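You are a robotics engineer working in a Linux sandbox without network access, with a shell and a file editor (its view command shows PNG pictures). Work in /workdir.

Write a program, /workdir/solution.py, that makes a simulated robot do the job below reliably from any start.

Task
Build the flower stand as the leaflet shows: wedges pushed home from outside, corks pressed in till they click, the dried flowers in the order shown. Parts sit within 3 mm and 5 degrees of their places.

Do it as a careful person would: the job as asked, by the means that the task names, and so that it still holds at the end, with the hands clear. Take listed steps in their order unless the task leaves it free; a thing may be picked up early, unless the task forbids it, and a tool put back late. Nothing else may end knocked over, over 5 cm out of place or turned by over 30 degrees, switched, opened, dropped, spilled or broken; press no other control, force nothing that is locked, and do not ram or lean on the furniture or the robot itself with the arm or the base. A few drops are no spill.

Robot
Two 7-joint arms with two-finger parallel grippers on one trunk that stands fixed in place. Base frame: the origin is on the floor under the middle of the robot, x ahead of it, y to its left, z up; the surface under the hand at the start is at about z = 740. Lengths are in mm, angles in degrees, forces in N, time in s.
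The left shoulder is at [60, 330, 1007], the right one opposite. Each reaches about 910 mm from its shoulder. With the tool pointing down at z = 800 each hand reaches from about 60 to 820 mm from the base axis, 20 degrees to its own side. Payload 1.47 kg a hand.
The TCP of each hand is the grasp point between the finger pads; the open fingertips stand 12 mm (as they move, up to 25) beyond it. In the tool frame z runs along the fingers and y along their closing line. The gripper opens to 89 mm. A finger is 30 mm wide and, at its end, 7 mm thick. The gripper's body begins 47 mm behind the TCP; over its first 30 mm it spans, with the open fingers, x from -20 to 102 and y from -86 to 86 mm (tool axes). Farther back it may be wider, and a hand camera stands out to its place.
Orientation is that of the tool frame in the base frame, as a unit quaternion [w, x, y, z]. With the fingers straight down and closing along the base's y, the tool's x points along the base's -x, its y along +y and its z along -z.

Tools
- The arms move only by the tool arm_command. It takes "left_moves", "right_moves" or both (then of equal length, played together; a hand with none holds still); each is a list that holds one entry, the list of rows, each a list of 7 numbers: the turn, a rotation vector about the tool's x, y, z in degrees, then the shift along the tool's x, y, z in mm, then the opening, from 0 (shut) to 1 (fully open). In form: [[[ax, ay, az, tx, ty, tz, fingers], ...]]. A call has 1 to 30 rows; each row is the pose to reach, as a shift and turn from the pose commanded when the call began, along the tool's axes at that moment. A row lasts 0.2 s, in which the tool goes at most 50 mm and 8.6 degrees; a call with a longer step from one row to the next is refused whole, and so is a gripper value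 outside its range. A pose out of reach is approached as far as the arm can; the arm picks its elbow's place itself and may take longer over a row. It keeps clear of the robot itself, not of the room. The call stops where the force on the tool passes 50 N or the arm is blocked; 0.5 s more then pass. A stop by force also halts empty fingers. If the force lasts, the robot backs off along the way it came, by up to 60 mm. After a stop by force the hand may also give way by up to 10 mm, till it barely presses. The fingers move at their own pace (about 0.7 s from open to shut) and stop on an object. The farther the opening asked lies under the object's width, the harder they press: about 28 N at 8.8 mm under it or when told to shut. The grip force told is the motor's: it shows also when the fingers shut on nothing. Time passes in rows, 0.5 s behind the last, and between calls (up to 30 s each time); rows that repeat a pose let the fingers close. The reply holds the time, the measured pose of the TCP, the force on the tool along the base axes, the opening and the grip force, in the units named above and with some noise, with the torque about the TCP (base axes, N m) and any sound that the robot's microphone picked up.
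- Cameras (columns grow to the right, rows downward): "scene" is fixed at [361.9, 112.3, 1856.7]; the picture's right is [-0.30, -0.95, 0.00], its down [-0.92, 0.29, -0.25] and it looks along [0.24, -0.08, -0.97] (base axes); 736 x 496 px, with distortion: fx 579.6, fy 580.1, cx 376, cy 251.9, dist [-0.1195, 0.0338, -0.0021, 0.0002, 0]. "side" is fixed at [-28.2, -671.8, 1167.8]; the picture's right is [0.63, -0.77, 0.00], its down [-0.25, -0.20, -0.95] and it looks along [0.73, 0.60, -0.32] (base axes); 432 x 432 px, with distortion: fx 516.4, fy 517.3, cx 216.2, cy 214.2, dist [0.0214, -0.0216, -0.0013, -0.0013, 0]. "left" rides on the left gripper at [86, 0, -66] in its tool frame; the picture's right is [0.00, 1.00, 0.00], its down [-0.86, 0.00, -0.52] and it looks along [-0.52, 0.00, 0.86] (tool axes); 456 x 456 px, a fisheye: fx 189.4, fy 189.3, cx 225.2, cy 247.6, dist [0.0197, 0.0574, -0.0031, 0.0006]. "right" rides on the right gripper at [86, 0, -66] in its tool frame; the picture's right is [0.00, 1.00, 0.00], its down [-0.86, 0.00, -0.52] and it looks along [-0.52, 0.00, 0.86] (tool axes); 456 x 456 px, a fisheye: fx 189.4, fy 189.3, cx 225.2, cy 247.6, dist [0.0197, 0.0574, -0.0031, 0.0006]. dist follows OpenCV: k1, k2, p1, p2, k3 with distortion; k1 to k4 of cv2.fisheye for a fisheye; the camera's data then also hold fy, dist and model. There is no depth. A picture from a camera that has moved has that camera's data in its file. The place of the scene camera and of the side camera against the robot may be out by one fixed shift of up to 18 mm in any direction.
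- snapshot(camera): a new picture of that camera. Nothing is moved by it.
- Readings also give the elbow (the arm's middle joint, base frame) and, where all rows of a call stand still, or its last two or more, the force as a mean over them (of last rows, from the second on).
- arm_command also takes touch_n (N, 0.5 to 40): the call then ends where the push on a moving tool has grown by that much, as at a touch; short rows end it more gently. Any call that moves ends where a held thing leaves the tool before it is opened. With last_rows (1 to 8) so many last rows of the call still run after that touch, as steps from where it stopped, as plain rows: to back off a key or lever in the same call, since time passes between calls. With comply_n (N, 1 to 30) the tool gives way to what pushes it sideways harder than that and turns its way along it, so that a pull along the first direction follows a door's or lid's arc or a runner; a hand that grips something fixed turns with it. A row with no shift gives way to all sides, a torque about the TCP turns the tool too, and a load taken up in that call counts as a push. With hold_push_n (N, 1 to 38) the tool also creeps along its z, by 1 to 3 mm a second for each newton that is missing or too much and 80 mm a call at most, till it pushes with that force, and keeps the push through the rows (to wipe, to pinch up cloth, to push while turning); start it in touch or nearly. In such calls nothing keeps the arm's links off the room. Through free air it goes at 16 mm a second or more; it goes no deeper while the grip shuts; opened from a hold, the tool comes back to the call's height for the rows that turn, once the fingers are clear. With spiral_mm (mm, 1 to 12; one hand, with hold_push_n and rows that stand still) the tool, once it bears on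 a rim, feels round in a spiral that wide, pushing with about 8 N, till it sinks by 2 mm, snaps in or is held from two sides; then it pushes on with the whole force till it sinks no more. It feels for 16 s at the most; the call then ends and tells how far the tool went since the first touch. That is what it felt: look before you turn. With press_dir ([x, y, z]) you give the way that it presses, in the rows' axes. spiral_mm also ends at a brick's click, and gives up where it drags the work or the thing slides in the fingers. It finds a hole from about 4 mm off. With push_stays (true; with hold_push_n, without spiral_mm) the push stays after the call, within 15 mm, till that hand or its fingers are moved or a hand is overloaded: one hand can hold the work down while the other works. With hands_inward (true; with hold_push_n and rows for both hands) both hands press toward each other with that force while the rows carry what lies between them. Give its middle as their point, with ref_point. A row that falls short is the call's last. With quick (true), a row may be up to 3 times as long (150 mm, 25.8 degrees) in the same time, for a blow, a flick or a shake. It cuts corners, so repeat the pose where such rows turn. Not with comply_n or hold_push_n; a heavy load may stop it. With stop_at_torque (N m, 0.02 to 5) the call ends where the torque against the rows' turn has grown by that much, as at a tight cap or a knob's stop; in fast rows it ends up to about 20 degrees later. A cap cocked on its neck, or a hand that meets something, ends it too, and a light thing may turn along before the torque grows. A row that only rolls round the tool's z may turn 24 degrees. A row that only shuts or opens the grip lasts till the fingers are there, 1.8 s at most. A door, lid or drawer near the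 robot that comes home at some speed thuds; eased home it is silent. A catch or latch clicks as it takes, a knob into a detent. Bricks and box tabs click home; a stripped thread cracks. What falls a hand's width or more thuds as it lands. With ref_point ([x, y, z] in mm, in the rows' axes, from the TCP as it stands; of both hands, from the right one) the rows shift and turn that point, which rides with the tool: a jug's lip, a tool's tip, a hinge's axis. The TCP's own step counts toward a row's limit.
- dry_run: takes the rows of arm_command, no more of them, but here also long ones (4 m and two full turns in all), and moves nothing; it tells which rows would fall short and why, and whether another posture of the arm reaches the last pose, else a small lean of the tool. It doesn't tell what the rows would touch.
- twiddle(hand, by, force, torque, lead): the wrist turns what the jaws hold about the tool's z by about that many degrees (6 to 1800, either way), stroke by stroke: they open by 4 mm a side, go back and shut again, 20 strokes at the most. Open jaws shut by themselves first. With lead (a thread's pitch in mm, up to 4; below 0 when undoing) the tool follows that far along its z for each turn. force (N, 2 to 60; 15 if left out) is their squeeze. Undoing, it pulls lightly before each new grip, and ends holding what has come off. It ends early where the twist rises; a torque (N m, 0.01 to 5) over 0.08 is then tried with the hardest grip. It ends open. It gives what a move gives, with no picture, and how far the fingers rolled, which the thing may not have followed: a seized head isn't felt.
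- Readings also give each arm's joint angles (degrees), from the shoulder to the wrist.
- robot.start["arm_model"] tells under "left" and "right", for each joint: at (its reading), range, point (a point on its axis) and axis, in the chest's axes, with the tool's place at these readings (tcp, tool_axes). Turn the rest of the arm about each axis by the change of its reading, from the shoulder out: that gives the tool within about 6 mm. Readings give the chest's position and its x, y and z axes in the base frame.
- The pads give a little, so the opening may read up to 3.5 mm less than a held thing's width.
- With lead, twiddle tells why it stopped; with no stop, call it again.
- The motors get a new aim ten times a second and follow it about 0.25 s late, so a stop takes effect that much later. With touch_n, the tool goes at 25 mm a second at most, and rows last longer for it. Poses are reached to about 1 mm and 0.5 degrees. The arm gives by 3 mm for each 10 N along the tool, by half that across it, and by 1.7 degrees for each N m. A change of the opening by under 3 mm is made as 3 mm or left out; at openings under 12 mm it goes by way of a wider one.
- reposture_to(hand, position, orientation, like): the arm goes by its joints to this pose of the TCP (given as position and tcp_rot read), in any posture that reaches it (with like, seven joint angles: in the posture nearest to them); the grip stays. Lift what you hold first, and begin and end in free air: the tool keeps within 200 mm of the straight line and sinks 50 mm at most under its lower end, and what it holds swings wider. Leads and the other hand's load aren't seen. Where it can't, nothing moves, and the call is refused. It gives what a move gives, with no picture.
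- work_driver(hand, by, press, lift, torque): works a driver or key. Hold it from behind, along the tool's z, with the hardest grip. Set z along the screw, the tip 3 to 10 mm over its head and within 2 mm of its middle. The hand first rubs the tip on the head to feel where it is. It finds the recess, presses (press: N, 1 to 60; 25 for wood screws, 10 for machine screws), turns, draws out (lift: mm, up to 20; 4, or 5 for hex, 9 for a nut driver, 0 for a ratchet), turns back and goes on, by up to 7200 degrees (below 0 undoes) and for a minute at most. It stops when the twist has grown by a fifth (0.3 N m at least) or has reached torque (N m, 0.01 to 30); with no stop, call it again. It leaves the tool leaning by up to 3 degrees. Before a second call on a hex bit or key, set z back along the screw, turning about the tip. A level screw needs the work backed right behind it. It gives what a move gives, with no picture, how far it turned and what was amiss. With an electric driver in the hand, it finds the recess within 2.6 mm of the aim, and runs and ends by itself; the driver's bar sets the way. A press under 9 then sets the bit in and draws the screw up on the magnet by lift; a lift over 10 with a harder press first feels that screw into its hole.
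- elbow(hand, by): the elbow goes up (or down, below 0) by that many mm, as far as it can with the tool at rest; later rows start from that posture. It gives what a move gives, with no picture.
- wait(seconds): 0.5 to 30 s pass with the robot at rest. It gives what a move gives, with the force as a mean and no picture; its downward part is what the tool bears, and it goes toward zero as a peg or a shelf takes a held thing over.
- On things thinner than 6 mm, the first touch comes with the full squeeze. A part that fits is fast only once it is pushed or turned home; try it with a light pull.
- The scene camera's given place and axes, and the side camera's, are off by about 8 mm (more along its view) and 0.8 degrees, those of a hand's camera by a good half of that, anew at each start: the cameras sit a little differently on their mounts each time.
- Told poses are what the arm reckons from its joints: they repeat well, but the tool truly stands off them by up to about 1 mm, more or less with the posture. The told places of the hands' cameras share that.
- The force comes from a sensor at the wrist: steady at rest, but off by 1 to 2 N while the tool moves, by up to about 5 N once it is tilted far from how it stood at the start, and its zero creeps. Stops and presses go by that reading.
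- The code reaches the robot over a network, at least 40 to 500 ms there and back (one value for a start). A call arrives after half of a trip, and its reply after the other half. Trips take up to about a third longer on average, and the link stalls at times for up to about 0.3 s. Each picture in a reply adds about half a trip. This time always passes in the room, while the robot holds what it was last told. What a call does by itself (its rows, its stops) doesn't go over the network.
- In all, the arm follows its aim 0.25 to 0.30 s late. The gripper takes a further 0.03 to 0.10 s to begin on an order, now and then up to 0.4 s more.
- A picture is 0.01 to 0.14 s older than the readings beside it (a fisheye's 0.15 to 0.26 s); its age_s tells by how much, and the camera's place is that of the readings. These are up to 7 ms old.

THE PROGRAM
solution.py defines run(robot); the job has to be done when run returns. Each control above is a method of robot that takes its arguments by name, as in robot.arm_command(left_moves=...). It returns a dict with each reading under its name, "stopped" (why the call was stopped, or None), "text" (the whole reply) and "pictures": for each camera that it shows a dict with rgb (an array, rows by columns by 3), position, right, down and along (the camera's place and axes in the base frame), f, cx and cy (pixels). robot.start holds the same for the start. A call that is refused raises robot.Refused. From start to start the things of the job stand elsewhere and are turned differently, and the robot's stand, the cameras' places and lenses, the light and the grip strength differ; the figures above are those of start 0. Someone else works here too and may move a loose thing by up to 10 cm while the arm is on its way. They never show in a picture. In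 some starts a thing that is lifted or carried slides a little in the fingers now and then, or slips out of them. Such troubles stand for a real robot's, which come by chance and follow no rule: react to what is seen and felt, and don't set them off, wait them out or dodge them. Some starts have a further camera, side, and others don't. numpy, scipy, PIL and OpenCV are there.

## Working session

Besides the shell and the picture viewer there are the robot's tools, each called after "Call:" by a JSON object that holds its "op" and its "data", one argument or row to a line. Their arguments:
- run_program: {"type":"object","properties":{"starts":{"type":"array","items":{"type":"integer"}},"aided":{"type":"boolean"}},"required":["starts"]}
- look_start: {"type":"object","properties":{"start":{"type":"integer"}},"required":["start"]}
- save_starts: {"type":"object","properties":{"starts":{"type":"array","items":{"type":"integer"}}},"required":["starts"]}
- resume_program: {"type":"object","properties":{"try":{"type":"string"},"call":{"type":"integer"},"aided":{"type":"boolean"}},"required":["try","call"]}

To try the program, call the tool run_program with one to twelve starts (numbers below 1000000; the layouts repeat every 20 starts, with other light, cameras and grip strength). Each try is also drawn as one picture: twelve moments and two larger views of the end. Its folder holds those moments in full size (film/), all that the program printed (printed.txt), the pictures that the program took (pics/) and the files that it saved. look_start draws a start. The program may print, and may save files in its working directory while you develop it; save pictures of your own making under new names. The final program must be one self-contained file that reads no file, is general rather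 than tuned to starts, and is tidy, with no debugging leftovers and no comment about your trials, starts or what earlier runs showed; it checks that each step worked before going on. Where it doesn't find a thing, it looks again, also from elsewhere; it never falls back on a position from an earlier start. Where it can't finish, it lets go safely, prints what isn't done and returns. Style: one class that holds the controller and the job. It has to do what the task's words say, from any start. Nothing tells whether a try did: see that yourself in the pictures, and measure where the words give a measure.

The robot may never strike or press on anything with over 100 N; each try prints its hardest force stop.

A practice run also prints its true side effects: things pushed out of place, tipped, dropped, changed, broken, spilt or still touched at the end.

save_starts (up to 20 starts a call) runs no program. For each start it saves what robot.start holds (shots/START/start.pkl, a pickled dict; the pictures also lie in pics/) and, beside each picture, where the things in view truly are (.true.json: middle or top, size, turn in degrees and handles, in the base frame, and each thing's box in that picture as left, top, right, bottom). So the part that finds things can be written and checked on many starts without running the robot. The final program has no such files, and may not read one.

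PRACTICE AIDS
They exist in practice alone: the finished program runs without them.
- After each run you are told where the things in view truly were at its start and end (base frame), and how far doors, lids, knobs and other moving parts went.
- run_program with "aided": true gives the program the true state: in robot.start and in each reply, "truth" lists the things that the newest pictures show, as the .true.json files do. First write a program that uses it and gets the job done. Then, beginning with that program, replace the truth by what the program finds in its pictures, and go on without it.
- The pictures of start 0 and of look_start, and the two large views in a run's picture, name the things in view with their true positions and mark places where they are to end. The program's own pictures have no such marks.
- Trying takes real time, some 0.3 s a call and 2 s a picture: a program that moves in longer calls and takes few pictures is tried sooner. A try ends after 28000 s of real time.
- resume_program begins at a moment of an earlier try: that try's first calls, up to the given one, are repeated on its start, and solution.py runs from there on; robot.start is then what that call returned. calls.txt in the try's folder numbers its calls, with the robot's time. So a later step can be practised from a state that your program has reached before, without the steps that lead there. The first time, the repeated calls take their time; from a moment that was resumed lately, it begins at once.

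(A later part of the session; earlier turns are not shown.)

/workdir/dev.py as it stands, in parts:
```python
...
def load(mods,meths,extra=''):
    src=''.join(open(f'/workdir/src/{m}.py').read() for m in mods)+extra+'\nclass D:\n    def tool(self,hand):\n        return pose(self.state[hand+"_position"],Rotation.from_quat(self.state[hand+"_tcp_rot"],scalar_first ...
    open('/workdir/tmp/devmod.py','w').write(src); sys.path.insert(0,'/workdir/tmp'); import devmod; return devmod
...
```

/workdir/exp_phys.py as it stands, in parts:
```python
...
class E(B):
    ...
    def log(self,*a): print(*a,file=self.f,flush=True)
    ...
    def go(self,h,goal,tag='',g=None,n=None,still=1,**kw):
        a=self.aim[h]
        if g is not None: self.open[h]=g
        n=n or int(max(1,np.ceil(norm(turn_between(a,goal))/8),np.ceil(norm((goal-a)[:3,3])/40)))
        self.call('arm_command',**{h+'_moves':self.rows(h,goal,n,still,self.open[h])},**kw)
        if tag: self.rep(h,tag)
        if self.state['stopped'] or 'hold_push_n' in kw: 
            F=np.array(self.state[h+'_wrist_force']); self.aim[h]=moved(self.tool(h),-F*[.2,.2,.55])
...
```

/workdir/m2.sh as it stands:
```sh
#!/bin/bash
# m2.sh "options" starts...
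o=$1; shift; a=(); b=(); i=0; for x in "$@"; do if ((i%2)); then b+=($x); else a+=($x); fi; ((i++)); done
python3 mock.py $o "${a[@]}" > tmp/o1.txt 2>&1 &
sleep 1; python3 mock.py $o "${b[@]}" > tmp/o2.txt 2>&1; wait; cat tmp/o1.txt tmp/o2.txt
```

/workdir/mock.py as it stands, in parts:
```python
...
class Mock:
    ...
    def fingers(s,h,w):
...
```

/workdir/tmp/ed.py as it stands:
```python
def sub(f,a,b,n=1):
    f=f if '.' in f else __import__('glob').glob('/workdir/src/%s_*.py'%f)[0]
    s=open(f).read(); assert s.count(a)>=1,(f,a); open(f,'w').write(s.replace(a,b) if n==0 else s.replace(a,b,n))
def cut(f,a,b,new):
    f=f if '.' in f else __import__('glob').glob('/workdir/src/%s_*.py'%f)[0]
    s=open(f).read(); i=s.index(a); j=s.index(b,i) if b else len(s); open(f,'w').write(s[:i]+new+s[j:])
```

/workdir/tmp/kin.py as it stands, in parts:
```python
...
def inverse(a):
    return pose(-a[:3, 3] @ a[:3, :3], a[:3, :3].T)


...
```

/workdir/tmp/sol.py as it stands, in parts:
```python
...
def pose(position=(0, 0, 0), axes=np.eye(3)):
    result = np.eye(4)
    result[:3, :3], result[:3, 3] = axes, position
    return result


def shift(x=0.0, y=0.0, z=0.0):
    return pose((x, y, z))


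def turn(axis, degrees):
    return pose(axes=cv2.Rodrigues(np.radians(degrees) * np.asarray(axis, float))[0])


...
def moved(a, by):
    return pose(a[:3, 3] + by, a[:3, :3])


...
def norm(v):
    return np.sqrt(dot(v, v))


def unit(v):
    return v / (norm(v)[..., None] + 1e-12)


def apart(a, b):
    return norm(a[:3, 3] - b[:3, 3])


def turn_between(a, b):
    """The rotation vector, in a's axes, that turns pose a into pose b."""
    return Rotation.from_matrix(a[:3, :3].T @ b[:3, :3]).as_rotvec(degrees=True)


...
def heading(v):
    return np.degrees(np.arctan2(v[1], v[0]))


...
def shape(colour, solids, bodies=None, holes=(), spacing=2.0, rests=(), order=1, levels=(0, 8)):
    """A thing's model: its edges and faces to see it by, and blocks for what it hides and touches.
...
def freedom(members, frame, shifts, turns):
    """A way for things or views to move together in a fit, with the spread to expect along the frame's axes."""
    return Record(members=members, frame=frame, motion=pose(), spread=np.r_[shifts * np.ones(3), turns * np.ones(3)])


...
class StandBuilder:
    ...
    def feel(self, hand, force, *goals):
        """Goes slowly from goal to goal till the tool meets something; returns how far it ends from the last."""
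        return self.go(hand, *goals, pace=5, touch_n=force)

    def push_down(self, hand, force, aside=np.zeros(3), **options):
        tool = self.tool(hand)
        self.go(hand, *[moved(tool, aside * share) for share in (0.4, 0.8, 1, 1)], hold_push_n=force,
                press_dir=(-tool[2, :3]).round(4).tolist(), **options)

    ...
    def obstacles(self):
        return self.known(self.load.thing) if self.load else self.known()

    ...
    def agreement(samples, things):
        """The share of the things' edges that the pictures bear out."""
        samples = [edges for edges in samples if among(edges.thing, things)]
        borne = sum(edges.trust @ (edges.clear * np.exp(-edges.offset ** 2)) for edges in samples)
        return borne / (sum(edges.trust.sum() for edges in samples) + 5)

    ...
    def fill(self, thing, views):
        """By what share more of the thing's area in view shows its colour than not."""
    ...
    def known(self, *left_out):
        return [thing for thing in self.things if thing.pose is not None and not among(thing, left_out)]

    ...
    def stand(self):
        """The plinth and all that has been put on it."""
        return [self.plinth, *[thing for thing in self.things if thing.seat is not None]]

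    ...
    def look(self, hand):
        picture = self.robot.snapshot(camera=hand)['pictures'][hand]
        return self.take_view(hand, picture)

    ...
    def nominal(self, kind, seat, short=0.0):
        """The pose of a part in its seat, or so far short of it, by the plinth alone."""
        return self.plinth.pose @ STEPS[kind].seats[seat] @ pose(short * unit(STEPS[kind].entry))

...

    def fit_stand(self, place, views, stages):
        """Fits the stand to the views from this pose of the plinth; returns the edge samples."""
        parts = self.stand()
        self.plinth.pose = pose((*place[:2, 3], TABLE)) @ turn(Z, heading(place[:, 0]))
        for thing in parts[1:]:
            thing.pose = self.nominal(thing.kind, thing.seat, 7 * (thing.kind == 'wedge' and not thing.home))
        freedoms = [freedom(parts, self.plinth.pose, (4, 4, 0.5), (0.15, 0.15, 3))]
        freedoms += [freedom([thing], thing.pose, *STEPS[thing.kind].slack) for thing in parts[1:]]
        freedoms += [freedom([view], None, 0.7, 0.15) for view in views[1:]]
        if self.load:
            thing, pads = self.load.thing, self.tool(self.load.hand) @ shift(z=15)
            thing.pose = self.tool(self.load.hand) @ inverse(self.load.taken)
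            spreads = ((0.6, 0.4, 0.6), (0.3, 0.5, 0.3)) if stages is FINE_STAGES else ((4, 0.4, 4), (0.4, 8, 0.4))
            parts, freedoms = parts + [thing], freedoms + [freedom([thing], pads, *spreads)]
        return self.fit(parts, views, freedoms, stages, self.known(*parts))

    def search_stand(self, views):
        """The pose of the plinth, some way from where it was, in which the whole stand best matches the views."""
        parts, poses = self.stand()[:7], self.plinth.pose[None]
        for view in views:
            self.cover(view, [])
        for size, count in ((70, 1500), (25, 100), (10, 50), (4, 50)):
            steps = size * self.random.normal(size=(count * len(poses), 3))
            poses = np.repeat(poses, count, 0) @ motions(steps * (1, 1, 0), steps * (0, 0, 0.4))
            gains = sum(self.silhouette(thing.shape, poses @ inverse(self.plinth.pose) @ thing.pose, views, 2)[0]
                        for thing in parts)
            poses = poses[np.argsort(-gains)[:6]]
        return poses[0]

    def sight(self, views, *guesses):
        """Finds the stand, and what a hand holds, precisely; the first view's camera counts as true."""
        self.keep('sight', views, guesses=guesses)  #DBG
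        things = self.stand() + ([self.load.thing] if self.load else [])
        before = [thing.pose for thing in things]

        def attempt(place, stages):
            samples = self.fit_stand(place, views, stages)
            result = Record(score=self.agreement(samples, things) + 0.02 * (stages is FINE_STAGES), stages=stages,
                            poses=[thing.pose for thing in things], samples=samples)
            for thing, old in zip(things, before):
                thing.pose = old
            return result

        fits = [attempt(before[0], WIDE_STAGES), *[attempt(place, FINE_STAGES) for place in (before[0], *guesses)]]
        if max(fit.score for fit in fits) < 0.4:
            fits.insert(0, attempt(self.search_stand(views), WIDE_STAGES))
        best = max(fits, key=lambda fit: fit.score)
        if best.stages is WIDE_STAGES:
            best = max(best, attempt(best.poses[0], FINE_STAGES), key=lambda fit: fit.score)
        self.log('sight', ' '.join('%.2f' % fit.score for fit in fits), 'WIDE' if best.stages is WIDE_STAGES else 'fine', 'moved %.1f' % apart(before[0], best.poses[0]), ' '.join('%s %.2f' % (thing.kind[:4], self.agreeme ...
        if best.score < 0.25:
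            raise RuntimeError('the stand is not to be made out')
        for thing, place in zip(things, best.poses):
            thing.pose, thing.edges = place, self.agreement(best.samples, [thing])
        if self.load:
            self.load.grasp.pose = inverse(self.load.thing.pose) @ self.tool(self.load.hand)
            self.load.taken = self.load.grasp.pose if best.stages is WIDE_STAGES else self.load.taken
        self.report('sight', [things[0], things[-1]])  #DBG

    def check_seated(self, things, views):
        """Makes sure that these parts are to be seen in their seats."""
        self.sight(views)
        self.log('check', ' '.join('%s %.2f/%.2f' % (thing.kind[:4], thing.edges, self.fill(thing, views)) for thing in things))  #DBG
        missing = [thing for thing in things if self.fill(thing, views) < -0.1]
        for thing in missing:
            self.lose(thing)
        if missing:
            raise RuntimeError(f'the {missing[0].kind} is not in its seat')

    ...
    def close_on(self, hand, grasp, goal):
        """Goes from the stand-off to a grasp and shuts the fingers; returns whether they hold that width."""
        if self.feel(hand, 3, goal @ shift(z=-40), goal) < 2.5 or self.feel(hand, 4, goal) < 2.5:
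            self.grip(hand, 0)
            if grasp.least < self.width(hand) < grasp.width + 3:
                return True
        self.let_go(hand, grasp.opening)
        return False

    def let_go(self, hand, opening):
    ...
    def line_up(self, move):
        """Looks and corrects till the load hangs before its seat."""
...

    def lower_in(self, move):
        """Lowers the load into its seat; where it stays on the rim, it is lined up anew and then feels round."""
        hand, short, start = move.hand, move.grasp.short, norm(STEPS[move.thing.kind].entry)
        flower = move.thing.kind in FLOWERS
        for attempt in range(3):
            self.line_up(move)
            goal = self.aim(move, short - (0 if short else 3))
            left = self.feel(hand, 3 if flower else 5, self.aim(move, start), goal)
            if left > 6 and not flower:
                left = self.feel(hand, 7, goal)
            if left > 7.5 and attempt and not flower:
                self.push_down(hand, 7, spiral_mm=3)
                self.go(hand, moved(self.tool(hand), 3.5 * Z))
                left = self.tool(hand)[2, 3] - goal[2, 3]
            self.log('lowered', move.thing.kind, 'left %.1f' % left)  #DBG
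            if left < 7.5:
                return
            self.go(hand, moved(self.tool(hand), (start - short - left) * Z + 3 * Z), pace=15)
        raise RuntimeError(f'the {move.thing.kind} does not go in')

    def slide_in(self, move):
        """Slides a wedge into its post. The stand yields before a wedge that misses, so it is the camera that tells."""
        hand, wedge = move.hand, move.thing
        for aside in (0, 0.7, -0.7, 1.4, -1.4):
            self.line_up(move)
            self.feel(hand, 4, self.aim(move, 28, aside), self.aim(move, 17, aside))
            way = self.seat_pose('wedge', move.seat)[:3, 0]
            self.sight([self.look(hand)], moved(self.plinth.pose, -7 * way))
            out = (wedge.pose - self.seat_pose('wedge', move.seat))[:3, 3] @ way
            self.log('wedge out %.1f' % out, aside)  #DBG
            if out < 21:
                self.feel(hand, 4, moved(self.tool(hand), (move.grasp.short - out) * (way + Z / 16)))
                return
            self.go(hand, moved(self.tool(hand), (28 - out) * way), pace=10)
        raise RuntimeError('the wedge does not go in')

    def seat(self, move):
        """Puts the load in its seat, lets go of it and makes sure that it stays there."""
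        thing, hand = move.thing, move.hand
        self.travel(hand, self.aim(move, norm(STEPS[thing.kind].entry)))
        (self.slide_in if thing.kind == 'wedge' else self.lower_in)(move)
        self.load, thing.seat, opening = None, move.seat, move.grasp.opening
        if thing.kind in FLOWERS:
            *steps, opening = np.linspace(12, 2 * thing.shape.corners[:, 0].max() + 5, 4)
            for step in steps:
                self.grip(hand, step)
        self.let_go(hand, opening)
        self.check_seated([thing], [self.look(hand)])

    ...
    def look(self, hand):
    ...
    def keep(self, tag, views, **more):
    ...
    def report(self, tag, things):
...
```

```bash
cd /workdir; cat tmp/ed.py; cat > tmp/e1.py <<'EOF'
exec(open('/workdir/tmp/ed.py').read())
cut('52','    def fit_stand(','    def search_stand(','''    def fit_stand(self, place, views, stages, taken=None):
        """Fits the stand to the views from this pose of the plinth, and with it the load if it is taken so."""
        parts, before = self.stand(), [thing.pose for thing in self.things]
        self.plinth.pose = pose((*place[:2, 3], TABLE)) @ turn(Z, heading(place[:, 0]))
        for thing in parts[1:]:
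            thing.pose = self.nominal(thing.kind, thing.seat, 7 * (thing.kind == 'wedge' and not thing.home))
        freedoms = [freedom(parts, self.plinth.pose, (4, 4, 0.5), (0.15, 0.15, 3))]
        freedoms += [freedom([thing], thing.pose, *STEPS[thing.kind].slack) for thing in parts[1:]]
        freedoms += [freedom([view], None, 0.7, 0.15) for view in views[1:]]
        if taken is not None:
            thing, tool = self.load.thing, self.tool(self.load.hand)
            thing.pose, parts = tool @ inverse(taken), parts + [thing]
            freedoms.append(freedom([thing], tool @ shift(z=15), (0.6, 0.4, 0.6), (0.3, 0.5, 0.3)))
        samples = self.fit(parts, views, freedoms, stages, self.known(*parts))
        result = Record(score=self.agreement(samples, parts), parts=parts, poses=[thing.pose for thing in parts],
                        edges=[self.agreement(samples, [thing]) for thing in parts], taken=taken,
                        seen=[sum(edges.trust.sum() for edges in samples if edges.thing is thing) for thing in parts])
        for thing, old in zip(self.things, before):
            thing.pose = old
        return result

''')
cut('52','    def sight(','    def check_seated(','''    def slid_grasp(self, views):
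        """How the load sits in the hand if it is free to have slid and swung between the fingers."""
        thing, tool = Record(**vars(self.load.thing)), self.tool(self.load.hand)
        free = freedom([thing], tool @ shift(z=15), (4, 0.4, 4), (0.4, 8, 0.4))
        self.fit([thing], views, [free], WIDE_STAGES, self.obstacles())
        return inverse(thing.pose) @ tool

    def sight(self, views, *guesses):
        """Finds the stand, and what a hand holds, precisely; the first view's camera counts as true."""
        self.keep('sight', views, guesses=guesses)  #DBG
        start, taken = self.plinth.pose, self.load.taken if self.load else None
        fits = [self.fit_stand(place, views, FINE_STAGES, taken) for place in (start, *guesses)]
        for searching in (False, True):
            best = max(fits, key=lambda fit: fit.score)
            if not searching or best.score < 0.4:
                place = self.fit_stand(self.search_stand(views) if searching else start, views, WIDE_STAGES).poses[0]
                fits.append(self.fit_stand(place, views, FINE_STAGES, taken))
                fits[-1].score -= 0.01
        best = max(fits, key=lambda fit: fit.score)
        if self.load:
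            slid = self.fit_stand(best.poses[0], views, FINE_STAGES, self.slid_grasp(views))
            self.log('slid', '%.2f %.2f' % (best.edges[-1], slid.edges[-1]), (slid.poses[-1] - best.poses[-1])[:3, 3].round(1), turn_between(best.poses[-1], slid.poses[-1]).round(1))  #DBG
            best = slid if slid.edges[-1] > best.edges[-1] + 0.12 else best
        self.log('sight', ' '.join('%.2f' % fit.score for fit in fits), 'SLID' * (best.taken is not taken), 'moved %.1f' % apart(start, best.poses[0]), ' '.join('%s %.2f/%d' % (thing.kind[:4], e, n) for thing, e, n in zip(best.parts, best.edges, best.seen)))  #DBG
        if best.score < 0.25:
            raise RuntimeError('the stand is not to be made out')
        for thing, place, edges, seen in zip(best.parts, best.poses, best.edges, best.seen):
            thing.pose, thing.edges, thing.seen = place, edges, seen
        if self.load:
            self.load.grasp.pose, self.load.taken = inverse(best.poses[-1]) @ self.tool(self.load.hand), best.taken
        self.report('sight', [best.parts[0], best.parts[-1]])  #DBG

''')
sub('52','''        missing = [thing for thing in things if self.fill(thing, views) < -0.1]
''','''        missing = [thing for thing in things if self.fill(thing, views) < -0.1
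                   or thing.shape.colour in ('oak', 'walnut') and thing.edges < 0.18 and thing.seen > 25]
''')
cut('60','    def lower_in(','    def slide_in(','''    def lower_in(self, move):
        """Lowers the load into its seat; returns whether it went in.

        Where it stays on the rim, it is lined up anew and feels round. A flower, which can swing between the
        fingers, is tried nearer and farther instead.
        """
        hand, short, start = move.hand, move.grasp.short, norm(STEPS[move.thing.kind].entry)
        flower = move.thing.kind in FLOWERS
        for attempt, farther in enumerate((0, 5, -5) if flower else (0, 0, 0)):
            self.line_up(move)
            aside = farther * unit(self.tool(hand)[:3, 2] * (1, 1, 0))
            goal = moved(self.aim(move, short - (0 if short else 3)), aside)
            left = self.feel(hand, 3 if flower else 5, moved(self.aim(move, start), aside), goal)
            if left > 6 and not flower:
                left = self.feel(hand, 7, goal)
            if left > 7.5 and attempt and not flower:
                self.push_down(hand, 7, spiral_mm=3)
                self.go(hand, moved(self.tool(hand), 3.5 * Z))
                left = self.tool(hand)[2, 3] - goal[2, 3]
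            self.log('lowered', move.thing.kind, 'left %.1f' % left)  #DBG
            if left < 7.5:
                return True
            self.go(hand, moved(self.tool(hand), (start - short - left) * Z + 3 * Z), pace=15)
        return False

''')
sub('60','''        """Slides a wedge into its post. The stand yields before a wedge that misses, so it is the camera that tells."""''','''        """Slides a wedge into its post; returns whether it went in.

        The stand yields before a wedge that misses, so it is the camera that tells.
        """''')
sub('60','''(way + Z / 16)))
                return
''','''(way + Z / 16)))
                return True
''')
sub('60','''        raise RuntimeError('the wedge does not go in')
''','''        return False
''')
sub('60','''        (self.slide_in if thing.kind == 'wedge' else self.lower_in)(move)
''','''        if not (self.slide_in if thing.kind == 'wedge' else self.lower_in)(move):
            move.grasp.short = self.load.grasp.short = None
            self.check_seated(self.stand()[1:], [self.look(hand)])
            raise RuntimeError(f'the {thing.kind} does not go in')
''')
EOF
python3 tmp/e1.py; grep -n "grasp.short" src/*.py
```

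```text
def sub(f,a,b,n=1):
    f=f if '.' in f else __import__('glob').glob('/workdir/src/%s_*.py'%f)[0]
    s=open(f).read(); assert s.count(a)>=1,(f,a); open(f,'w').write(s.replace(a,b) if n==0 else s.replace(a,b,n))
def cut(f,a,b,new):
    f=f if '.' in f else __import__('glob').glob('/workdir/src/%s_*.py'%f)[0]
    s=open(f).read(); i=s.index(a); j=s.index(b,i) if b else len(s); open(f,'w').write(s[:i]+new+s[j:])
src/32_move.py:27:                self.load.grasp.least, self.load.grasp.short = 0, None
src/55_plan.py:28:        shorts = [pose(unit(away) * (grasp.short or 0) * seated) for grasp in options]
src/55_plan.py:36:            left = (lean[:, k] < 93) & (roll[:, k] < 25) & (grasp.short is not None or not seated)
src/60_job.py:73:        hand, short, start = move.hand, move.grasp.short, norm(STEPS[move.thing.kind].entry)
src/60_job.py:106:                self.feel(hand, 4, moved(self.tool(hand), (move.grasp.short - out) * (way + Z / 16)))
src/60_job.py:116:            move.grasp.short = self.load.grasp.short = None
```

```bash
cd /workdir; python3 - <<'EOF'
exec(open('/workdir/tmp/ed.py').read())
sub('60','move.grasp.short = self.load.grasp.short = None','self.load.grasp.short = None')
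EOF
cat mock.py; time ./m2.sh "" 0 16 2>&1 | tail -40
```

```text
"""kinematic mock.  usage: mock.py [fast] [trouble] starts..."""
import sys,os,pickle,time,types,copy,traceback
os.environ['OMP_NUM_THREADS']=os.environ['OPENBLAS_NUM_THREADS']='1'
sys.path.insert(0,'/workdir')
import numpy as np,cv2,build
cv2.setNumThreads(1)
np.set_printoptions(suppress=True,linewidth=200,precision=2)
S=types.ModuleType('S'); src=build.build(); fn=f'/workdir/tmp/sol{os.getpid()}.py'; open('/workdir/tmp/sol.py','w').write(src); exec(compile(src,'/workdir/tmp/sol.py','exec'),S.__dict__)
globals().update({k:v for k,v in vars(S).items() if not k.startswith('_')})
RGB=dict(oak=(190,148,95),walnut=(85,62,52),glass=(140,153,140),slate=(72,80,88),purple=(95,72,140),yellow=(215,175,35),crimson=(150,30,60),cream=(200,195,168))
def fine_solids(k):
    m=SHAPES[k]
    if k in FLOWERS:
        L=m.radius; h=L-m.neck; w=2*m.corners[:,0].max(); z=np.linspace(-1,1,11)
        return np.array([rod(3,0,m.neck)]+[rod(w*np.sqrt(1-((a+b)/2)**2),m.neck+h/2*(1+a),m.neck+h/2*(1+b)) for a,b in zip(z,z[1:])],float)
    if k=='wedge': return np.array([block(14,6,0,20,x=7)]+[block(4,6,0,10+x/8,x=x) for x in range(-22,0,4)],float)
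    if k=='post': return np.array([block(16,30,0,72),block(16,42,16,36),block(16,27,72,74),block(16,20,72,105.7),block(16,16,105,108)],float)
    if k=='tube': return np.array([rod(25,9,92),rod(22.5,4.5,9),rod(17,1,4.5),rod(11,0,1)],float)
    if k=='cork': return np.array([rod(28,0,11),rod(21,-7,0),rod(18.5,-10,-7)],float)
    return m.solids
FINE={k:fine_solids(k) for k in SHAPES}
def in_hole(k,p):
    x,y,z=p.T
    if k=='plinth': return (z>21.9)&((abs(abs(x)-104)<8.15)&(abs(y-18)<15.15)|(abs(x)<28.8)&(abs(y+38)<2.5))
    if 'rail' in k and 'tray' not in k: return (z>9.9)&((abs(abs(x)-104)<8.4)&(abs(y)<(15.3 if 'dark' in k else 10.2))|(np.hypot(abs(abs(x)-44)-22,y)<12.7))
    if k=='post': return (abs(x)>7.9)&(abs(y)<3.4)&(z>84)&(z<94.7)
    if k=='cork': return (z>10.9)&(np.hypot(x,y)<6.15)
    if k=='parts tray': 
        yy=abs(abs(y)-56)-28; return (z>19.9)&(np.hypot(x+35,yy)<9.75)|(z>38.9)&(np.hypot(x-35,yy)<12.9)
    return np.zeros(len(p),bool)
TOL=dict(post=1.0,wedge=.6,tube=1.5,cork=2.5,sign=1.0,**{'dark rail':2.5,'pale rail':2.5},**{f:4.5 for f in FLOWERS})
def inside(solids,p,m):
    out=np.zeros(len(p),bool)
    for s in solids:
        d=abs(p-s[:3]); h=s[3:6]+m; i=(d<h).all(1)
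        if s[6]: i&=np.hypot(d[:,0],d[:,1])<h[0]
        out|=i
    return out
def world(s):
    return [Record(kind=k,shape=SHAPES[k],pose=p,level=l,seat=None,home=False) for k,p,l in pickle.load(open(f'/workdir/tmp/world{s}.pkl','rb'))]
class Mock:
    class Refused(Exception): pass
    def __init__(s,n,fast,trouble):
        s.rng=np.random.default_rng(n); s.fast=fast; s.trouble=trouble; s.warn=[]
        s.start=pickle.load(open(f'/workdir/shots/{n%20}/start.pkl','rb')); s.k=StandBuilder(s); s.things=world(n%20); s.plinth=s.things[0]
        s.T={h:s.k.tool(h) for h in HANDS}; s.q={h:s.k.joints(h) for h in HANDS}; s.w={h:88.8 for h in HANDS}; s.held=None; s.t=0; s.cpu=time.process_time(); s.used=0
        s.lens={h:dict(s.start['pictures'][h]) for h in HANDS}; s.mount={}; s.true={}; s.rays={}
        for h in HANDS:
            s.k.take_view(h,s.lens[h]); s.mount[h]=s.k.mounts[h]; s.true[h]=s.mount[h]@pose(s.rng.normal(size=3)*2.5*(not fast))@turn(s.rng.normal(size=3)*.3*(not fast),1)
            l=s.lens[h]; px=np.stack(np.meshgrid(np.arange(456.),np.arange(456.)),-1); fl=(px-(l['cx'],l['cy']))/(l['f'],l['fy']); A=np.linspace(0,1.5,300)
            a=np.interp(norm(fl),A*np.polyval([*l['dist'][::-1],1],A**2),A)[...,None]; s.rays[h]=np.concatenate([unit(fl)*np.sin(a),np.cos(a)],-1).reshape(-1,3).astype(np.float32)
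        s.start['pictures']={h:s.picture(h) for h in HANDS}; s.snapf=s.rng.uniform(14,44)
        s.victims=list(s.rng.choice(s.things[:3]+s.things[5:7]+s.things[11:21],2,replace=False)) if trouble else []
    def note(s,*a):
        m=' '.join(map(str,a)); s.b.log('MOCK',m)
        if not any('gripper/'+t.kind in m and t.seat is not None for t in s.things if t.kind in ('wedge','post',*FLOWERS)): s.warn.append('%.0f '%s.t+m)
    def picture(s,h):
        c=s.T[h]@s.mount[h]; l=dict(s.lens[h],position=c[:3,3],right=c[:3,0],down=c[:3,1],along=c[:3,2])
        if s.fast: return l
        c=s.T[h]@s.true[h]; e=c[:3,3]; R=s.rays[h]@c[:3,:3].T.astype(np.float32); D=(TABLE-e[2])/np.minimum(R[:,2],-1e-3); off=e[0]+D*R[:,0]<TABLE_EDGE
        im=np.where(off[:,None],np.float32([110,85,62]),np.float32([168,168,166])); D[off]=1e5
        g=Record(kind='g',pose=s.T[h],shape=gripper_shape(round(s.w[h])))
        for t in s.things+[g]:
            to=carry(t.pose,t.shape.middle)-e; near=np.flatnonzero(to@to-(t.shape.radius+4)**2<np.maximum(R@to.astype(np.float32),0)**2)
            if not len(near): continue
            o=carry(inverse(t.pose),e); r=R[near]@t.pose[:3,:3]
            for j,so in enumerate(FINE.get(t.kind,g.shape.solids[:8])):
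                tt=so[:3]-o; m=np.flatnonzero(tt@tt-so[3:6]@so[3:6]<np.maximum(r@tt,0)**2)
                d=first_hit([so],o,r[m],0); k=d<D[near[m]]; m=m[k]; d=d[k]
                if not len(m): continue
                p=o+r[m]*d[:,None]; u=(p-so[:3])/so[3:6]; n=np.sign(u)*(abs(u)>=abs(u).max(1,keepdims=True))
                if so[6]: n=np.where(abs(u[:,2:])>.999,n*Z,unit(u*(1,1,0)))
                if t.kind in FLOWERS and j: n=unit(p-(0,0,(t.shape.neck+t.shape.radius)/2))
                sh=.72+.3*(n@t.pose[:3,:3].T@np.array([-.35,.3,.88])); sh=sh*np.where(in_hole(t.kind,p),.4,1)
                col=(35,35,35) if t is g else (110,120,70) if t.kind in FLOWERS and not j else RGB[t.shape.colour]
                im[near[m]]=sh[:,None]*col; D[near[m]]=d
        im=cv2.GaussianBlur(im.reshape(456,456,3).astype(np.float32),(0,0),.7)+s.rng.normal(size=(456,456,1))*1.5
        l['rgb']=np.clip(im,0,255).astype(np.uint8); return l
    def tick(s,dt):
        s.t+=dt
    def enter(s):
        d=time.process_time()-s.cpu; s.used+=d; s.t+=d
    def truth(s):
        N={'plinth':'stand plinth','post':'stepped post','tube':'glass tube','sign':'slate sign',**{f:f+' stem' for f in FLOWERS}}
        return [dict(name=N.get(t.kind,t.kind),centre=carry(t.pose,t.shape.middle),yaw=heading(t.pose[:,0]),tilt=np.degrees(np.arccos(np.clip(t.pose[2,2],-1,1)))) for t in s.things]
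    def snapshot(s,camera):
        s.enter(); s.t+=.4; o=dict(pictures={camera:s.picture(camera)},truth=s.truth()); s.cpu=time.process_time(); return o
    def reply(s,stopped=None,**more):
        o=dict(stopped=stopped,time=s.t,**more)
        for h in HANDS:
            o.update({h+'_position':s.T[h][:3,3].round(1).tolist(),h+'_tcp_rot':np.roll(Rotation.from_matrix(s.T[h][:3,:3]).as_quat(),1).round(4).tolist(),h+'_wrist_force':[0,0,0],h+'_grip_width':round(s.w[h],1),h+'_joint angles':s.q[h].round(1).tolist()})
        s.k.state=o; s.cpu=time.process_time(); return o
    def stand(s): return [s.plinth]+[t for t in s.things if t.seat is not None]
    def near_seat(s,t,P):
        if t.kind not in STEPS: return None
        st=STEPS[t.kind]; u=unit(st.entry)
        for k,seat in enumerate(st.seats):
            if any(o.seat==k and o.kind==t.kind and o is not t for o in s.things): continue
            off=inverse(s.plinth.pose@seat)@P; a=off[:3,3]@u
            if t.kind in FLOWERS:
                foot=off[:3,3]+off[:3,2]*max(0,100-a)
                if -5<a<115 and norm(foot[:2])<4.5 and off[2,2]>.99: return k,a,norm(foot[:2])
                continue
            sy=t.shape.symmetries[np.argmax([np.trace((off@y)[:3,:3]) for y in t.shape.symmetries])]; off=off@sy
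            if len(t.shape.symmetries)>2: e=norm(off[:2,3])+(off[2,2]<.997)*9
            elif t.kind=='wedge': e=max(abs(carry(off,(-24,0,0))[1]),abs(off[2,3]-a*u[2])-1)+(norm(turn_between(off,pose()))>5)*9
            else: c=t.shape.corners[t.shape.corners[:,2]<1]; e=abs(carry(off,c)-c)[:,:2].max()+(off[2,2]<.997)*9
            if -5<a<norm(st.entry)+5 and e<TOL[t.kind]: return k,a,e
    def contact(s,h,T,w):
        g=carry(T,bare(round(w))); H=s.held if s.held and s.held.hand==h else None; clouds=[('gripper',g,H.all if H else [])]
        if H and not H.drag:
            P=T@H.rel; t=H.all[0]; skip=[t]; ns=s.near_seat(t,P)
            if ns:
                skip+=s.stand()
                if ns[1]<-.2: return 'seat'
            if norm((P-H.origin)[:2,3])<3: skip+=H.touching
            clouds.append(('load',carry(P,t.shape.cloud[::3]),skip))
        if H and H.drag: clouds.append(('plinth',carry(T@H.rel@inverse(H.origin)@H.plinth,s.plinth.shape.cloud[::9])+Z,H.all))
        for name,c,skip in clouds:
            if ((c[:,2]<TABLE-.3)&(c[:,0]>TABLE_EDGE)).any(): return name+'/table'
            if ((c[:,0]>880)&(c[:,2]<TABLE+1.7*(c[:,0]-860))).any(): return name+'/leaflet'
            lo,hi=c.min(0),c.max(0)
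            for t in s.things:
                m=carry(t.pose,t.shape.middle)
                if among(t,skip) or (m<lo-t.shape.span).any() or (m>hi+t.shape.span).any(): continue
                if inside(FINE[t.kind],carry(inverse(t.pose),c[norm(c-m)<t.shape.span+1]),-.35).any(): return name+'/'+t.kind
    def set(s,h,T):
        s.T[h]=T; H=s.held
        if H and H.hand==h:
            M=T@H.rel@inverse(H.all[0].pose)
            for t in H.all: t.pose=M@t.pose
        for v in s.victims:
            if v.seat is None and not(H and among(v,H.all)) and norm(carry(v.pose,v.shape.middle)-T[:3,3])<130 and (v is s.plinth or abs(carry(v.pose,v.shape.corners)[:,2].min()-TABLE)<1) and not H:
                s.victims=[o for o in s.victims if o is not v]; G=s.stand() if v is s.plinth else [v]; free=s.k.free_table([t for t in s.things if not among(t,G)])
                for _ in range(200):
                    M=about(carry(v.pose,v.shape.middle),pose(np.r_[s.rng.uniform(-70,70,2),0])@turn(Z,s.rng.uniform(-30,30)))
                    if free[cells(carry(M@v.pose,v.shape.cloud[::5]))].min()>15:
                        for t in G: t.pose=M@t.pose
                        s.note('moved',v.kind); break
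                break
    def drop(s,t):
        m=t.shape; ups=(m.rests[:,None]@m.symmetries)[...,2,:3].reshape(-1,3)
        if len(m.symmetries)>2: ups=(m.rests@turn(Z,180-heading(t.pose[2])))[:,2,:3]
        up=ups[np.argmax(ups@t.pose[2,:3])]
        if t.kind in('tube',*FLOWERS): up=ups[1]
        t.pose=about(carry(t.pose,m.middle),tip_onto(t.pose[:3,:3]@up,Z))@t.pose; t.pose=moved(t.pose,Z*(TABLE-carry(t.pose,m.corners)[:,2].min())); t.level=True
        free=s.k.free_table([o for o in s.things if o is not t])
        for r in np.linspace(0,200,400):
            P=moved(t.pose,np.r_[s.rng.normal(size=2)*r,0])
            if free[cells(carry(P,m.cloud[::3]))].min()>3: t.pose=P; break
    def fingers(s,h,w):
        T=s.T[h]; H=s.held if s.held and s.held.hand==h else None
        if H:
            if w<=s.w[h]: return
            s.held=None; t=H.all[0]
            if H.drag: s.plinth.pose=moved(s.plinth.pose,Z*(TABLE-s.plinth.pose[2,3]))
            else:
                ns=s.near_seat(t,t.pose)
                if ns:
                    t.seat=ns[0]; t.home=False; t.pose=s.plinth.pose@STEPS[t.kind].seats[ns[0]]@shift(ns[1]*(t.kind=='wedge'))
                    if t.kind in FLOWERS: t.pose=t.pose@turn(X,1.5)
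                    if t.kind=='wedge' and ns[1]>16: t.seat=None; s.drop(t); s.note('wedge fell')
                else:
                    low=carry(t.pose,t.shape.corners)[:,2].min()-TABLE
                    if low>8: s.note('dropped',t.kind,round(low))
                    s.drop(t)
        elif w<s.w[h]-1:
            got=[]
            for t in s.things:
                p=carry(inverse(T)@t.pose,t.shape.cloud); k=(abs(p[:,0])<15)&(abs(p[:,1])<s.w[h]/2+.5)&(p[:,2]<fingertip(np.minimum(2*abs(p[:,1]),88)))&(p[:,2]>-20)
                if k.any() and abs(p[k,1]).max()>w/2: got.append((t,p[k]))
            kinds=sorted(t.kind for t,_ in got)
            if kinds==['post','wedge']:
                t=[t for t,_ in got if t.kind=='wedge'][0]; t.home=True; t.pose=s.plinth.pose@STEPS['wedge'].seats[t.seat]; w=30
            elif got:
                if len(got)>1: s.note('gripped several',kinds)
                t,p=max(got,key=lambda g:len(g[1])); rel=inverse(T)@t.pose; c=p.mean(0); loc=carry(inverse(rel),p)
                if len(t.shape.symmetries)<3: a=rel[:3,np.argmax(abs(rel[1,:3]))]; a=a*np.sign(a[1]); rel=about(c,tip_onto(a,Y))@rel
                else: a=rel[:3,2]; rel=about(c,tip_onto(a,unit(a*(1,0,1))))@rel
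                y=carry(rel,loc)[:,1]; w=np.ptp(y); rel=shift(y=-(y.max()+y.min())/2)@rel; drag=t.seat is not None and t.kind=='post' and not any(o.seat is not None and 'rail' in o.kind for o in s.things)
                touching=[o for o in s.things if o is not t and inside(FINE[o.kind],carry(inverse(o.pose),carry(t.pose,t.shape.cloud)),2).any()]
                s.held=Record(hand=h,all=[t]+[o for o in s.stand() if o is not t]*drag,rel=rel,drag=drag,origin=t.pose,touching=touching,plinth=s.plinth.pose)
                if not drag: t.seat=None
                s.set(h,T)
        s.w[h]=w
    def arms(s,h):
        s.k.state=dict(s.k.state,**{other_hand(h)+'_joint angles':s.q[other_hand(h)]}); d=s.k.nearness(h,s.q[h][None])[0]
        if d<150: return 'arms %.0f'%d
        if s.k.arm_room(GROUND,h,s.q[h][None])[0]<0: return 'forearm/table'
    def arm_command(s,touch_n=None,hold_push_n=None,press_dir=None,spiral_mm=None,**kw):
        s.enter(); (key,rows),=kw.items(); h=key[:-6]; rows=np.array(rows[0]); assert 1<=len(rows)<=30 and (rows[:,6]>=0).all() and (rows[:,6]<=1).all()
        start=s.T[h]; P=[start]+[start@pose(r[3:6])@turn(r[:3],1) for r in rows]; stopped=None; more={}; seen=set(); s.t+=.9
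        for a,b in zip(P,P[1:]):
            if apart(a,b)>50 or norm(turn_between(a,b))>8.6: s.note('REFUSED step'); s.cpu=time.process_time(); raise s.Refused('step')
        if not s.fast or 1: P=[start]+[moved(p,s.rng.normal(size=3)*.15) for p in P[1:]]
        if hold_push_n:
            H=s.held; s.t+=1.5
            if spiral_mm and H:
                s.t+=8; t=H.all[0]; s.note('spiral',t.kind)
                for _ in range(400):
                    T=moved(start,np.r_[s.rng.uniform(-3,3,2),0]); ns=s.near_seat(t,T@H.rel)
                    if ns: s.set(h,moved(T,-Z*ns[1])); break
            else:
                for t in s.things:
                    if t.kind=='cork' and t.seat is not None and norm(carry(t.pose,11*Z)-carry(start,25*Z))<14 and hold_push_n>=min(s.snapf,38) and not t.home: t.home=True; more['heard']='snap'
            return s.reply(None,**more)
        if s.held and s.trouble and not s.held.drag and apart(start,P[-1])>30 and s.rng.random()<.03 and not s.near_seat(s.held.all[0],s.held.all[0].pose):
            t=s.held.all[0]
            if s.rng.random()<.5: s.held=None; s.drop(t); s.w[h]=0; s.note('slipped',t.kind); return s.reply('left the tool')
            s.held.rel=about(15*Z,shift(*s.rng.normal(size=3)*(2,0,2))@turn(Y,s.rng.normal()*4))@s.held.rel; s.note('slid',t.kind)
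        for a,b,r in zip(P,P[1:],rows):
            s.t+=.2; q,c=s.k.postures(h,[b],s.q[h])
            if np.isinf(c[0]): s.note('fell short',h,b[:3,3].round(),s.q[h].round()); break
            if abs(q[0]-s.q[h]).max()>40: s.note('joint leap',abs(q[0]-s.q[h]).round())
            s.q[h]=q[0]; n=int(apart(a,b)/(.7 if touch_n else 12))+1
            for k in range(n):
                T=blend(a,b,(k+1)/n); c=s.contact(h,T,s.w[h])
                if c=='load/post' and s.held.all[0].kind=='wedge' and touch_n:
                    for t in s.stand(): t.pose=moved(t.pose,(T-s.T[h])[:3,3]*(1,1,0))
                    c='pushes stand'
                elif c and touch_n:
                    stopped='force changed: '+c; break
                if c and c not in seen and c!='seat': seen.add(c); s.note('HIT',c,T[:3,3].round())
                s.set(h,T)
            c=s.arms(h)
            if c and c[:4] not in seen: seen.add(c[:4]); s.note('HIT',c)
            if stopped: break
            w0=s.w[h]; s.fingers(h,r[6]*89)
            if s.w[h]>w0+1:
                c=s.contact(h,s.T[h],s.w[h])
                if c: s.note('OPEN HIT',c)
        return s.reply(stopped)
    def reposture_to(s,hand,position,orientation,like):
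        s.enter(); T=pose(position,Rotation.from_quat(np.roll(orientation,-1)).as_matrix()); q,c=s.k.postures(hand,[T],np.array(like))
        if np.isinf(c[0]): s.cpu=time.process_time(); raise s.Refused('reach')
        Q=np.linspace(s.q[hand],q[0],30); seen=set(); s.t+=2+abs(q[0]-s.q[hand]).max()/60
        for j,P in zip(Q[1:],s.k.tool_poses(hand,Q[1:])):
            s.q[hand]=j; c=s.contact(hand,P,s.w[hand]) or s.arms(hand)
            if c and c[:4] not in seen: seen.add(c[:4]); s.note('HIT (reposture)',c)
        s.set(hand,T); return s.reply()
GROUND=StandBuilder.relief([])[0]
import functools
@functools.lru_cache(None)
def bare(w): so=np.r_[gripper_shape(w).solids,CAMERA_AND_WRIST]; return np.r_[surface(so[:4],4),surface(so[4:],10)]
class Fast(StandBuilder):
    def twin(s,t): return s.robot.things[[t is o for o in s.things].index(True)]
    def take(s,t):
        o=s.twin(t); P=o.pose@t.shape.symmetries
        if t.pose is not None and len(P)>2: P=[o.pose@turn(Z,heading((inverse(o.pose)@t.pose)[:,0]))]
        t.pose=P[0] if t.pose is None else max(P,key=lambda p:np.trace(p[:3,:3].T@t.pose[:3,:3])); t.level=o.level
    def calibrate(s,v): pass
    def recheck(s,v):
        for t in s.obstacles():
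            if not among(t,s.stand()) and apart(t.pose,s.twin(t).pose)>10: s.lose(t)
    def fill(s,t,v): return 1 if apart(t.pose,s.twin(t).pose)<10 else -1
    def find_lost(s,*a):
        for t in s.things:
            if t.pose is None: s.take(t)
    def confirm(s,t,v):
        b=t.pose; s.take(t)
        if apart(b,t.pose)>4: s.lose(t); raise RuntimeError('moved')
    def sight(s,v,*g):
        s.take(s.plinth)
        for t in s.stand(): t.edges=1
        for t in s.stand()[1:]: t.pose=s.nominal(t.kind,t.seat,7*(t.kind=='wedge' and not t.home))
        if s.load: s.take(s.load.thing); s.load.grasp.pose=inverse(s.load.thing.pose)@s.tool(s.load.hand)
    def keep(s,*a,**k): s.truth=[]
    def report(s,*a): pass
    def next_step(s):
        if s.setbacks>5: raise LookupError('mock limit')
        return StandBuilder.next_step(s)
if __name__=='__main__':
    fast='fast' in sys.argv; trouble='trouble' in sys.argv
    for n in [int(a) for a in sys.argv[1:] if a.isdigit()]:
        d=f'/workdir/tmp/mock{n}'; os.makedirs(d,exist_ok=True); os.chdir(d); t0=time.time()
        m=Mock(n,fast,trouble); m.b=b=(Fast if fast else StandBuilder)(m)
        try: b.build()
        except Exception: print(traceback.format_exc()[-900:])
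        L=open('log.txt').read().splitlines()
        print(f'== {n}: sim {m.t:.0f}s cpu {m.used:.0f} real {time.time()-t0:.0f} calls {b.calls} missing',[t.kind for t in m.things if t.kind in STEPS and (t.seat is None or t.kind in('wedge','cork') and not t.home)],'parks',sum('park [' in l for l in L))
        print('   ',' | '.join(m.warn[:14])); print('   ',' | '.join(l.replace('SETBACK ','').strip() for l in L if 'SETBACK' in l)[:600],flush=True)
Not done: dark rail, lavender, billy button, globe amaranth, bunny tail, sign (no way was found to move the lavender).
== 0: sim 738s cpu 72 real 88 calls 302 missing ['lavender', 'billy button', 'globe amaranth', 'bunny tail', 'sign'] parks 1
    731 dropped lavender 125
    709.1 the dark rail is not in its seat | 709.1 no way was found to move the lavender | 709.1 no way was found to move the lavender | 709.1 no way was found to move the lavender | 709.1 no way was found to move the lavender | 709.1 no way was found to move the lavender | 709.1 no way was found to move the lavender | 709.1 no way was found to move the lavender | 709.1 no way was found to move the lavender | 709.1 no way was found to move the lavender | 709.1 no way was found to move the lavender | 709.1 no way was found to move the lavender | 709.1 no way was found to move the lavender | 709.1 n
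Not done: dark rail, lavender, billy button, globe amaranth, bunny tail, sign (no way was found to move the lavender).
== 16: sim 830s cpu 79 real 97 calls 333 missing ['lavender', 'billy button', 'globe amaranth', 'bunny tail', 'sign'] parks 3
    823 HIT load/cork [504.  96. 970.] | 823 dropped lavender 124
    801.8 the dark rail is not in its seat | 801.8 no way was found to move the lavender | 801.8 no way was found to move the lavender | 801.8 no way was found to move the lavender | 801.8 no way was found to move the lavender | 801.8 no way was found to move the lavender | 801.8 no way was found to move the lavender | 801.8 no way was found to move the lavender | 801.8 no way was found to move the lavender | 801.8 no way was found to move the lavender | 801.8 no way was found to move the lavender | 801.8 no way was found to move the lavender | 801.8 no way was found to move the lavender | 801.8 n
real	1m38.557s
user	3m2.192s
sys	0m1.848s
```

```bash
cd /workdir; grep -v "#" tmp/mock0/log.txt | awk '$1>640' | head -60 | cut -c1-330
```

```text
 650.0   keep 60 sight
 650.0 slid 0.55 0.58 [-0.6  1.6  1. ] [-0. -1. -0.]
 650.0 sight 0.59 0.58  moved 0.2 plin 0.86/86 pale 0.52/109 dark 0.00/0 post 0.23/18 post 0.42/11 tube 0.00/0 tube 0.00/0 tube 0.21/11 tube 0.35/33 cork 0.62/61 cork 0.35/40 cork 0.30/13 wedg 0.01/5 wedg 0.54/14 cork 0.55/55
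 650.0   sight plinth (524.8 24.2 751.0) y-68 t0L ERR[-0.1 0.1 -0.0 y-0 t0] | cork (549.1 10.2 873.5) y112 t0L ERR[-0.1 0.1 0.1 y0 t-0]
 652.9 lowered cork left 3.4
 655.2   keep 61 sight
 655.2 sight 0.60 0.59  moved 0.2 plin 0.85/85 pale 0.60/167 dark 0.00/0 post 0.11/36 post 0.36/17 tube 0.00/0 tube 0.20/14 tube 0.23/12 tube 0.30/12 cork 0.59/56 cork 0.63/59 cork 0.39/35 cork 0.48/44 wedg 0.18/10 wedg 0.71/38
 655.2   sight plinth (524.9 24.3 751.1) y-68 t0L ERR[-0.0 0.2 0.1 y-0 t0] | wedge (501.8 130.2 840.5) y112 t0L ERR[0.0 0.1 0.2 y0 t0]
 655.2 check cork 0.63/0.89
 658.0   keep 62 sight
 658.0 sight 0.61 0.60  moved 0.1 plin 0.86/85 pale 0.61/151 dark 0.00/0 post 0.09/36 post 0.00/0 tube 0.00/0 tube 0.34/10 tube 0.15/10 tube 0.24/13 cork 0.56/55 cork 0.63/60 cork 0.28/33 cork 0.46/8 wedg 0.00/0 wedg 0.70/36
 658.0   sight plinth (524.8 24.2 751.0) y-68 t0L ERR[-0.1 0.2 0.0 y-0 t0] | wedge (501.8 130.3 840.5) y112 t0L ERR[0.0 0.1 0.2 y-0 t0]
 658.0 check cork 0.63/0.89
 671.1 pressed 38 True
 671.1 PLAN lavender right seat 0 cost 18.3 grasp 2  [ 703. -295.  890.] 
 679.2   keep 63 confirm
 679.2 confirm lavender edges 0.64 fill 0.93 moved 0.3
 679.2   confirm lavender (701.6 -296.4 830.0) y155 t2 ERR[-1.1 -1.3 -59.8 y0 t-0]
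 691.7   keep 64 sight
 691.7 slid 0.39 0.59 [-7.7  6.   2.2] [ 0.  -3.6  0. ]
 691.7 sight 0.57 0.56 SLID moved 0.1 plin 0.81/35 pale 0.68/52 dark 0.30/12 post 0.00/0 post 0.40/23 tube 0.00/0 tube 0.20/13 tube 0.00/0 tube 0.16/5 cork 0.00/0 cork 0.46/24 cork 0.00/0 cork 0.46/40 wedg 0.26/11 wedg 0.00/0 lave 0.59/42
 691.7   sight plinth (524.8 24.2 751.0) y-68 t0L ERR[-0.1 0.1 -0.0 y-0 t-0] | lavender (512.9 95.1 960.5) y142 t3 ERR[-4.2 3.1 -58.1 y0 t3]
 693.7   keep 65 sight
 693.7 slid 0.59 0.60 [-0.7  0.5 -0. ] [ 0.  -0.3  0. ]
 693.7 sight 0.60 0.59  moved 0.1 plin 0.81/33 pale 0.67/42 dark 0.32/9 post 0.00/0 post 0.39/22 tube 0.00/0 tube 0.28/13 tube 0.00/0 tube 0.09/4 cork 0.00/0 cork 0.44/24 cork 0.00/0 cork 0.46/40 wedg 0.22/11 wedg 0.00/0 lave 0.59/42
 693.7   sight plinth (524.9 24.1 751.0) y-68 t0L ERR[0.0 0.0 0.0 y-0 t0] | lavender (517.0 92.5 958.9) y142 t0 ERR[-1.4 1.0 -58.2 y0 t-3]
 696.2 lowered lavender left 83.4
 697.3   keep 66 sight
 697.3 slid 0.59 0.60 [-0.6  0.4  0. ] [ 0.  -0.3  0. ]
 697.3 sight 0.60 0.59  moved 0.1 plin 0.80/32 pale 0.65/41 dark 0.31/9 post 0.00/0 post 0.42/22 tube 0.00/0 tube 0.24/14 tube 0.00/0 tube 0.02/3 cork 0.00/0 cork 0.44/20 cork 0.00/0 cork 0.47/40 wedg 0.22/11 wedg 0.00/0 lave 0.59/42
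 697.3   sight plinth (524.9 24.1 751.0) y-68 t0L ERR[-0.0 0.0 -0.0 y-0 t0] | lavender (517.3 92.1 961.7) y142 t0 ERR[-1.4 1.0 -58.3 y0 t-3]
 699.3   keep 67 sight
 699.3 slid 0.60 0.60 [-0.7  0.4 -0. ] [ 0.  -0.3  0. ]
 699.3 sight 0.61 0.60  moved 0.2 plin 0.81/32 pale 0.68/42 dark 0.30/9 post 0.00/0 post 0.38/22 tube 0.00/0 tube 0.29/13 tube 0.00/0 tube 0.11/4 cork 0.00/0 cork 0.45/24 cork 0.00/0 cork 0.48/40 wedg 0.23/11 wedg 0.00/0 lave 0.60/42
 699.3   sight plinth (525.0 24.2 751.0) y-68 t0L ERR[0.1 0.1 0.0 y-0 t0] | lavender (517.0 92.2 958.7) y142 t0 ERR[-1.3 1.0 -58.3 y0 t-3]
 702.0 lowered lavender left 79.8
 703.5   keep 68 sight
 703.5 slid 0.60 0.61 [-0.8  0.6 -0.1] [ 0.  -0.4  0. ]
 703.5 sight 0.60 0.59  moved 0.2 plin 0.81/31 pale 0.65/39 dark 0.29/7 post 0.00/0 post 0.40/23 tube 0.00/0 tube 0.23/13 tube 0.00/0 tube 0.00/0 cork 0.00/0 cork 0.42/20 cork 0.00/0 cork 0.45/40 wedg 0.23/11 wedg 0.00/0 lave 0.60/42
 703.5   sight plinth (525.0 24.3 751.0) y-68 t0L ERR[0.1 0.2 -0.0 y-0 t0] | lavender (521.4 89.2 961.9) y142 t0 ERR[-1.4 1.0 -58.3 y0 t-3]
 705.5   keep 69 sight
 705.5 slid 0.60 0.60 [-0.7  0.5 -0. ] [ 0.  -0.3  0. ]
 705.5 sight 0.61 0.60  moved 0.1 plin 0.81/32 pale 0.68/42 dark 0.30/9 post 0.00/0 post 0.39/22 tube 0.00/0 tube 0.28/13 tube 0.00/0 tube 0.12/4 cork 0.00/0 cork 0.45/24 cork 0.00/0 cork 0.48/40 wedg 0.24/10 wedg 0.00/0 lave 0.60/42
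 705.5   sight plinth (525.0 24.2 751.0) y-68 t0L ERR[0.1 0.2 -0.0 y-0 t0] | lavender (517.4 92.5 958.9) y142 t0 ERR[-1.4 1.1 -58.3 y0 t-3]
 708.0 lowered lavender left 83.6
 709.1   keep 70 sight
 709.1 slid 0.59 0.60 [-0.8  0.6 -0.1] [ 0.  -0.4  0. ]
 709.1 sight 0.60 0.59  moved 0.1 plin 0.80/34 pale 0.65/43 dark 0.38/11 post 0.00/0 post 0.34/22 tube 0.00/0 tube 0.24/14 tube 0.00/0 tube 0.21/5 cork 0.00/0 cork 0.46/21 cork 0.00/0 cork 0.47/40 wedg 0.25/11 wedg 0.00/0 lave 0.59/42
 709.1   sight plinth (524.9 24.2 751.0) y-68 t0L ERR[-0.0 0.1 -0.0 y-0 t0] | lavender (513.1 95.0 961.9) y142 t0 ERR[-1.4 1.0 -58.3 y0 t-3]
 709.1 check pale 0.65/0.73 dark 0.38/-0.16 post 0.00/0.00 post 0.34/0.46 tube 0.00/0.00 tube 0.24/0.27 tube 0.00/0.00 tube 0.21/0.32 cork 0.00/0.00 cork 0.46/0.85 cork 0.00/0.58 cork 0.47/0.79 wedg 0.25/0.05 wedg 0.00/0.00
 709.1 SETBACK the dark rail is not in its seat
 709.1 PLAN lavender left seat 0 cost inf grasp 0  [ 513.   95. 1022.] 
 709.1 SETBACK no way was found to move the lavender
 709.1 PLAN lavender left seat 0 cost inf grasp 0  [ 513.   95. 1022.] 
 709.1 SETBACK no way was found to move the lavender
 709.1 PLAN lavender left seat 0 cost inf grasp 0  [ 513.   95. 1022.] 
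 709.1 SETBACK no way was found to move the lavender
 709.1 PLAN lavender left seat 0 cost inf grasp 0  [ 513.   95. 1022.] 
 709.1 SETBACK no way was found to move the lavender
 709.1 PLAN lavender left seat 0 cost inf grasp 0  [ 513.   95. 1022.] 
```

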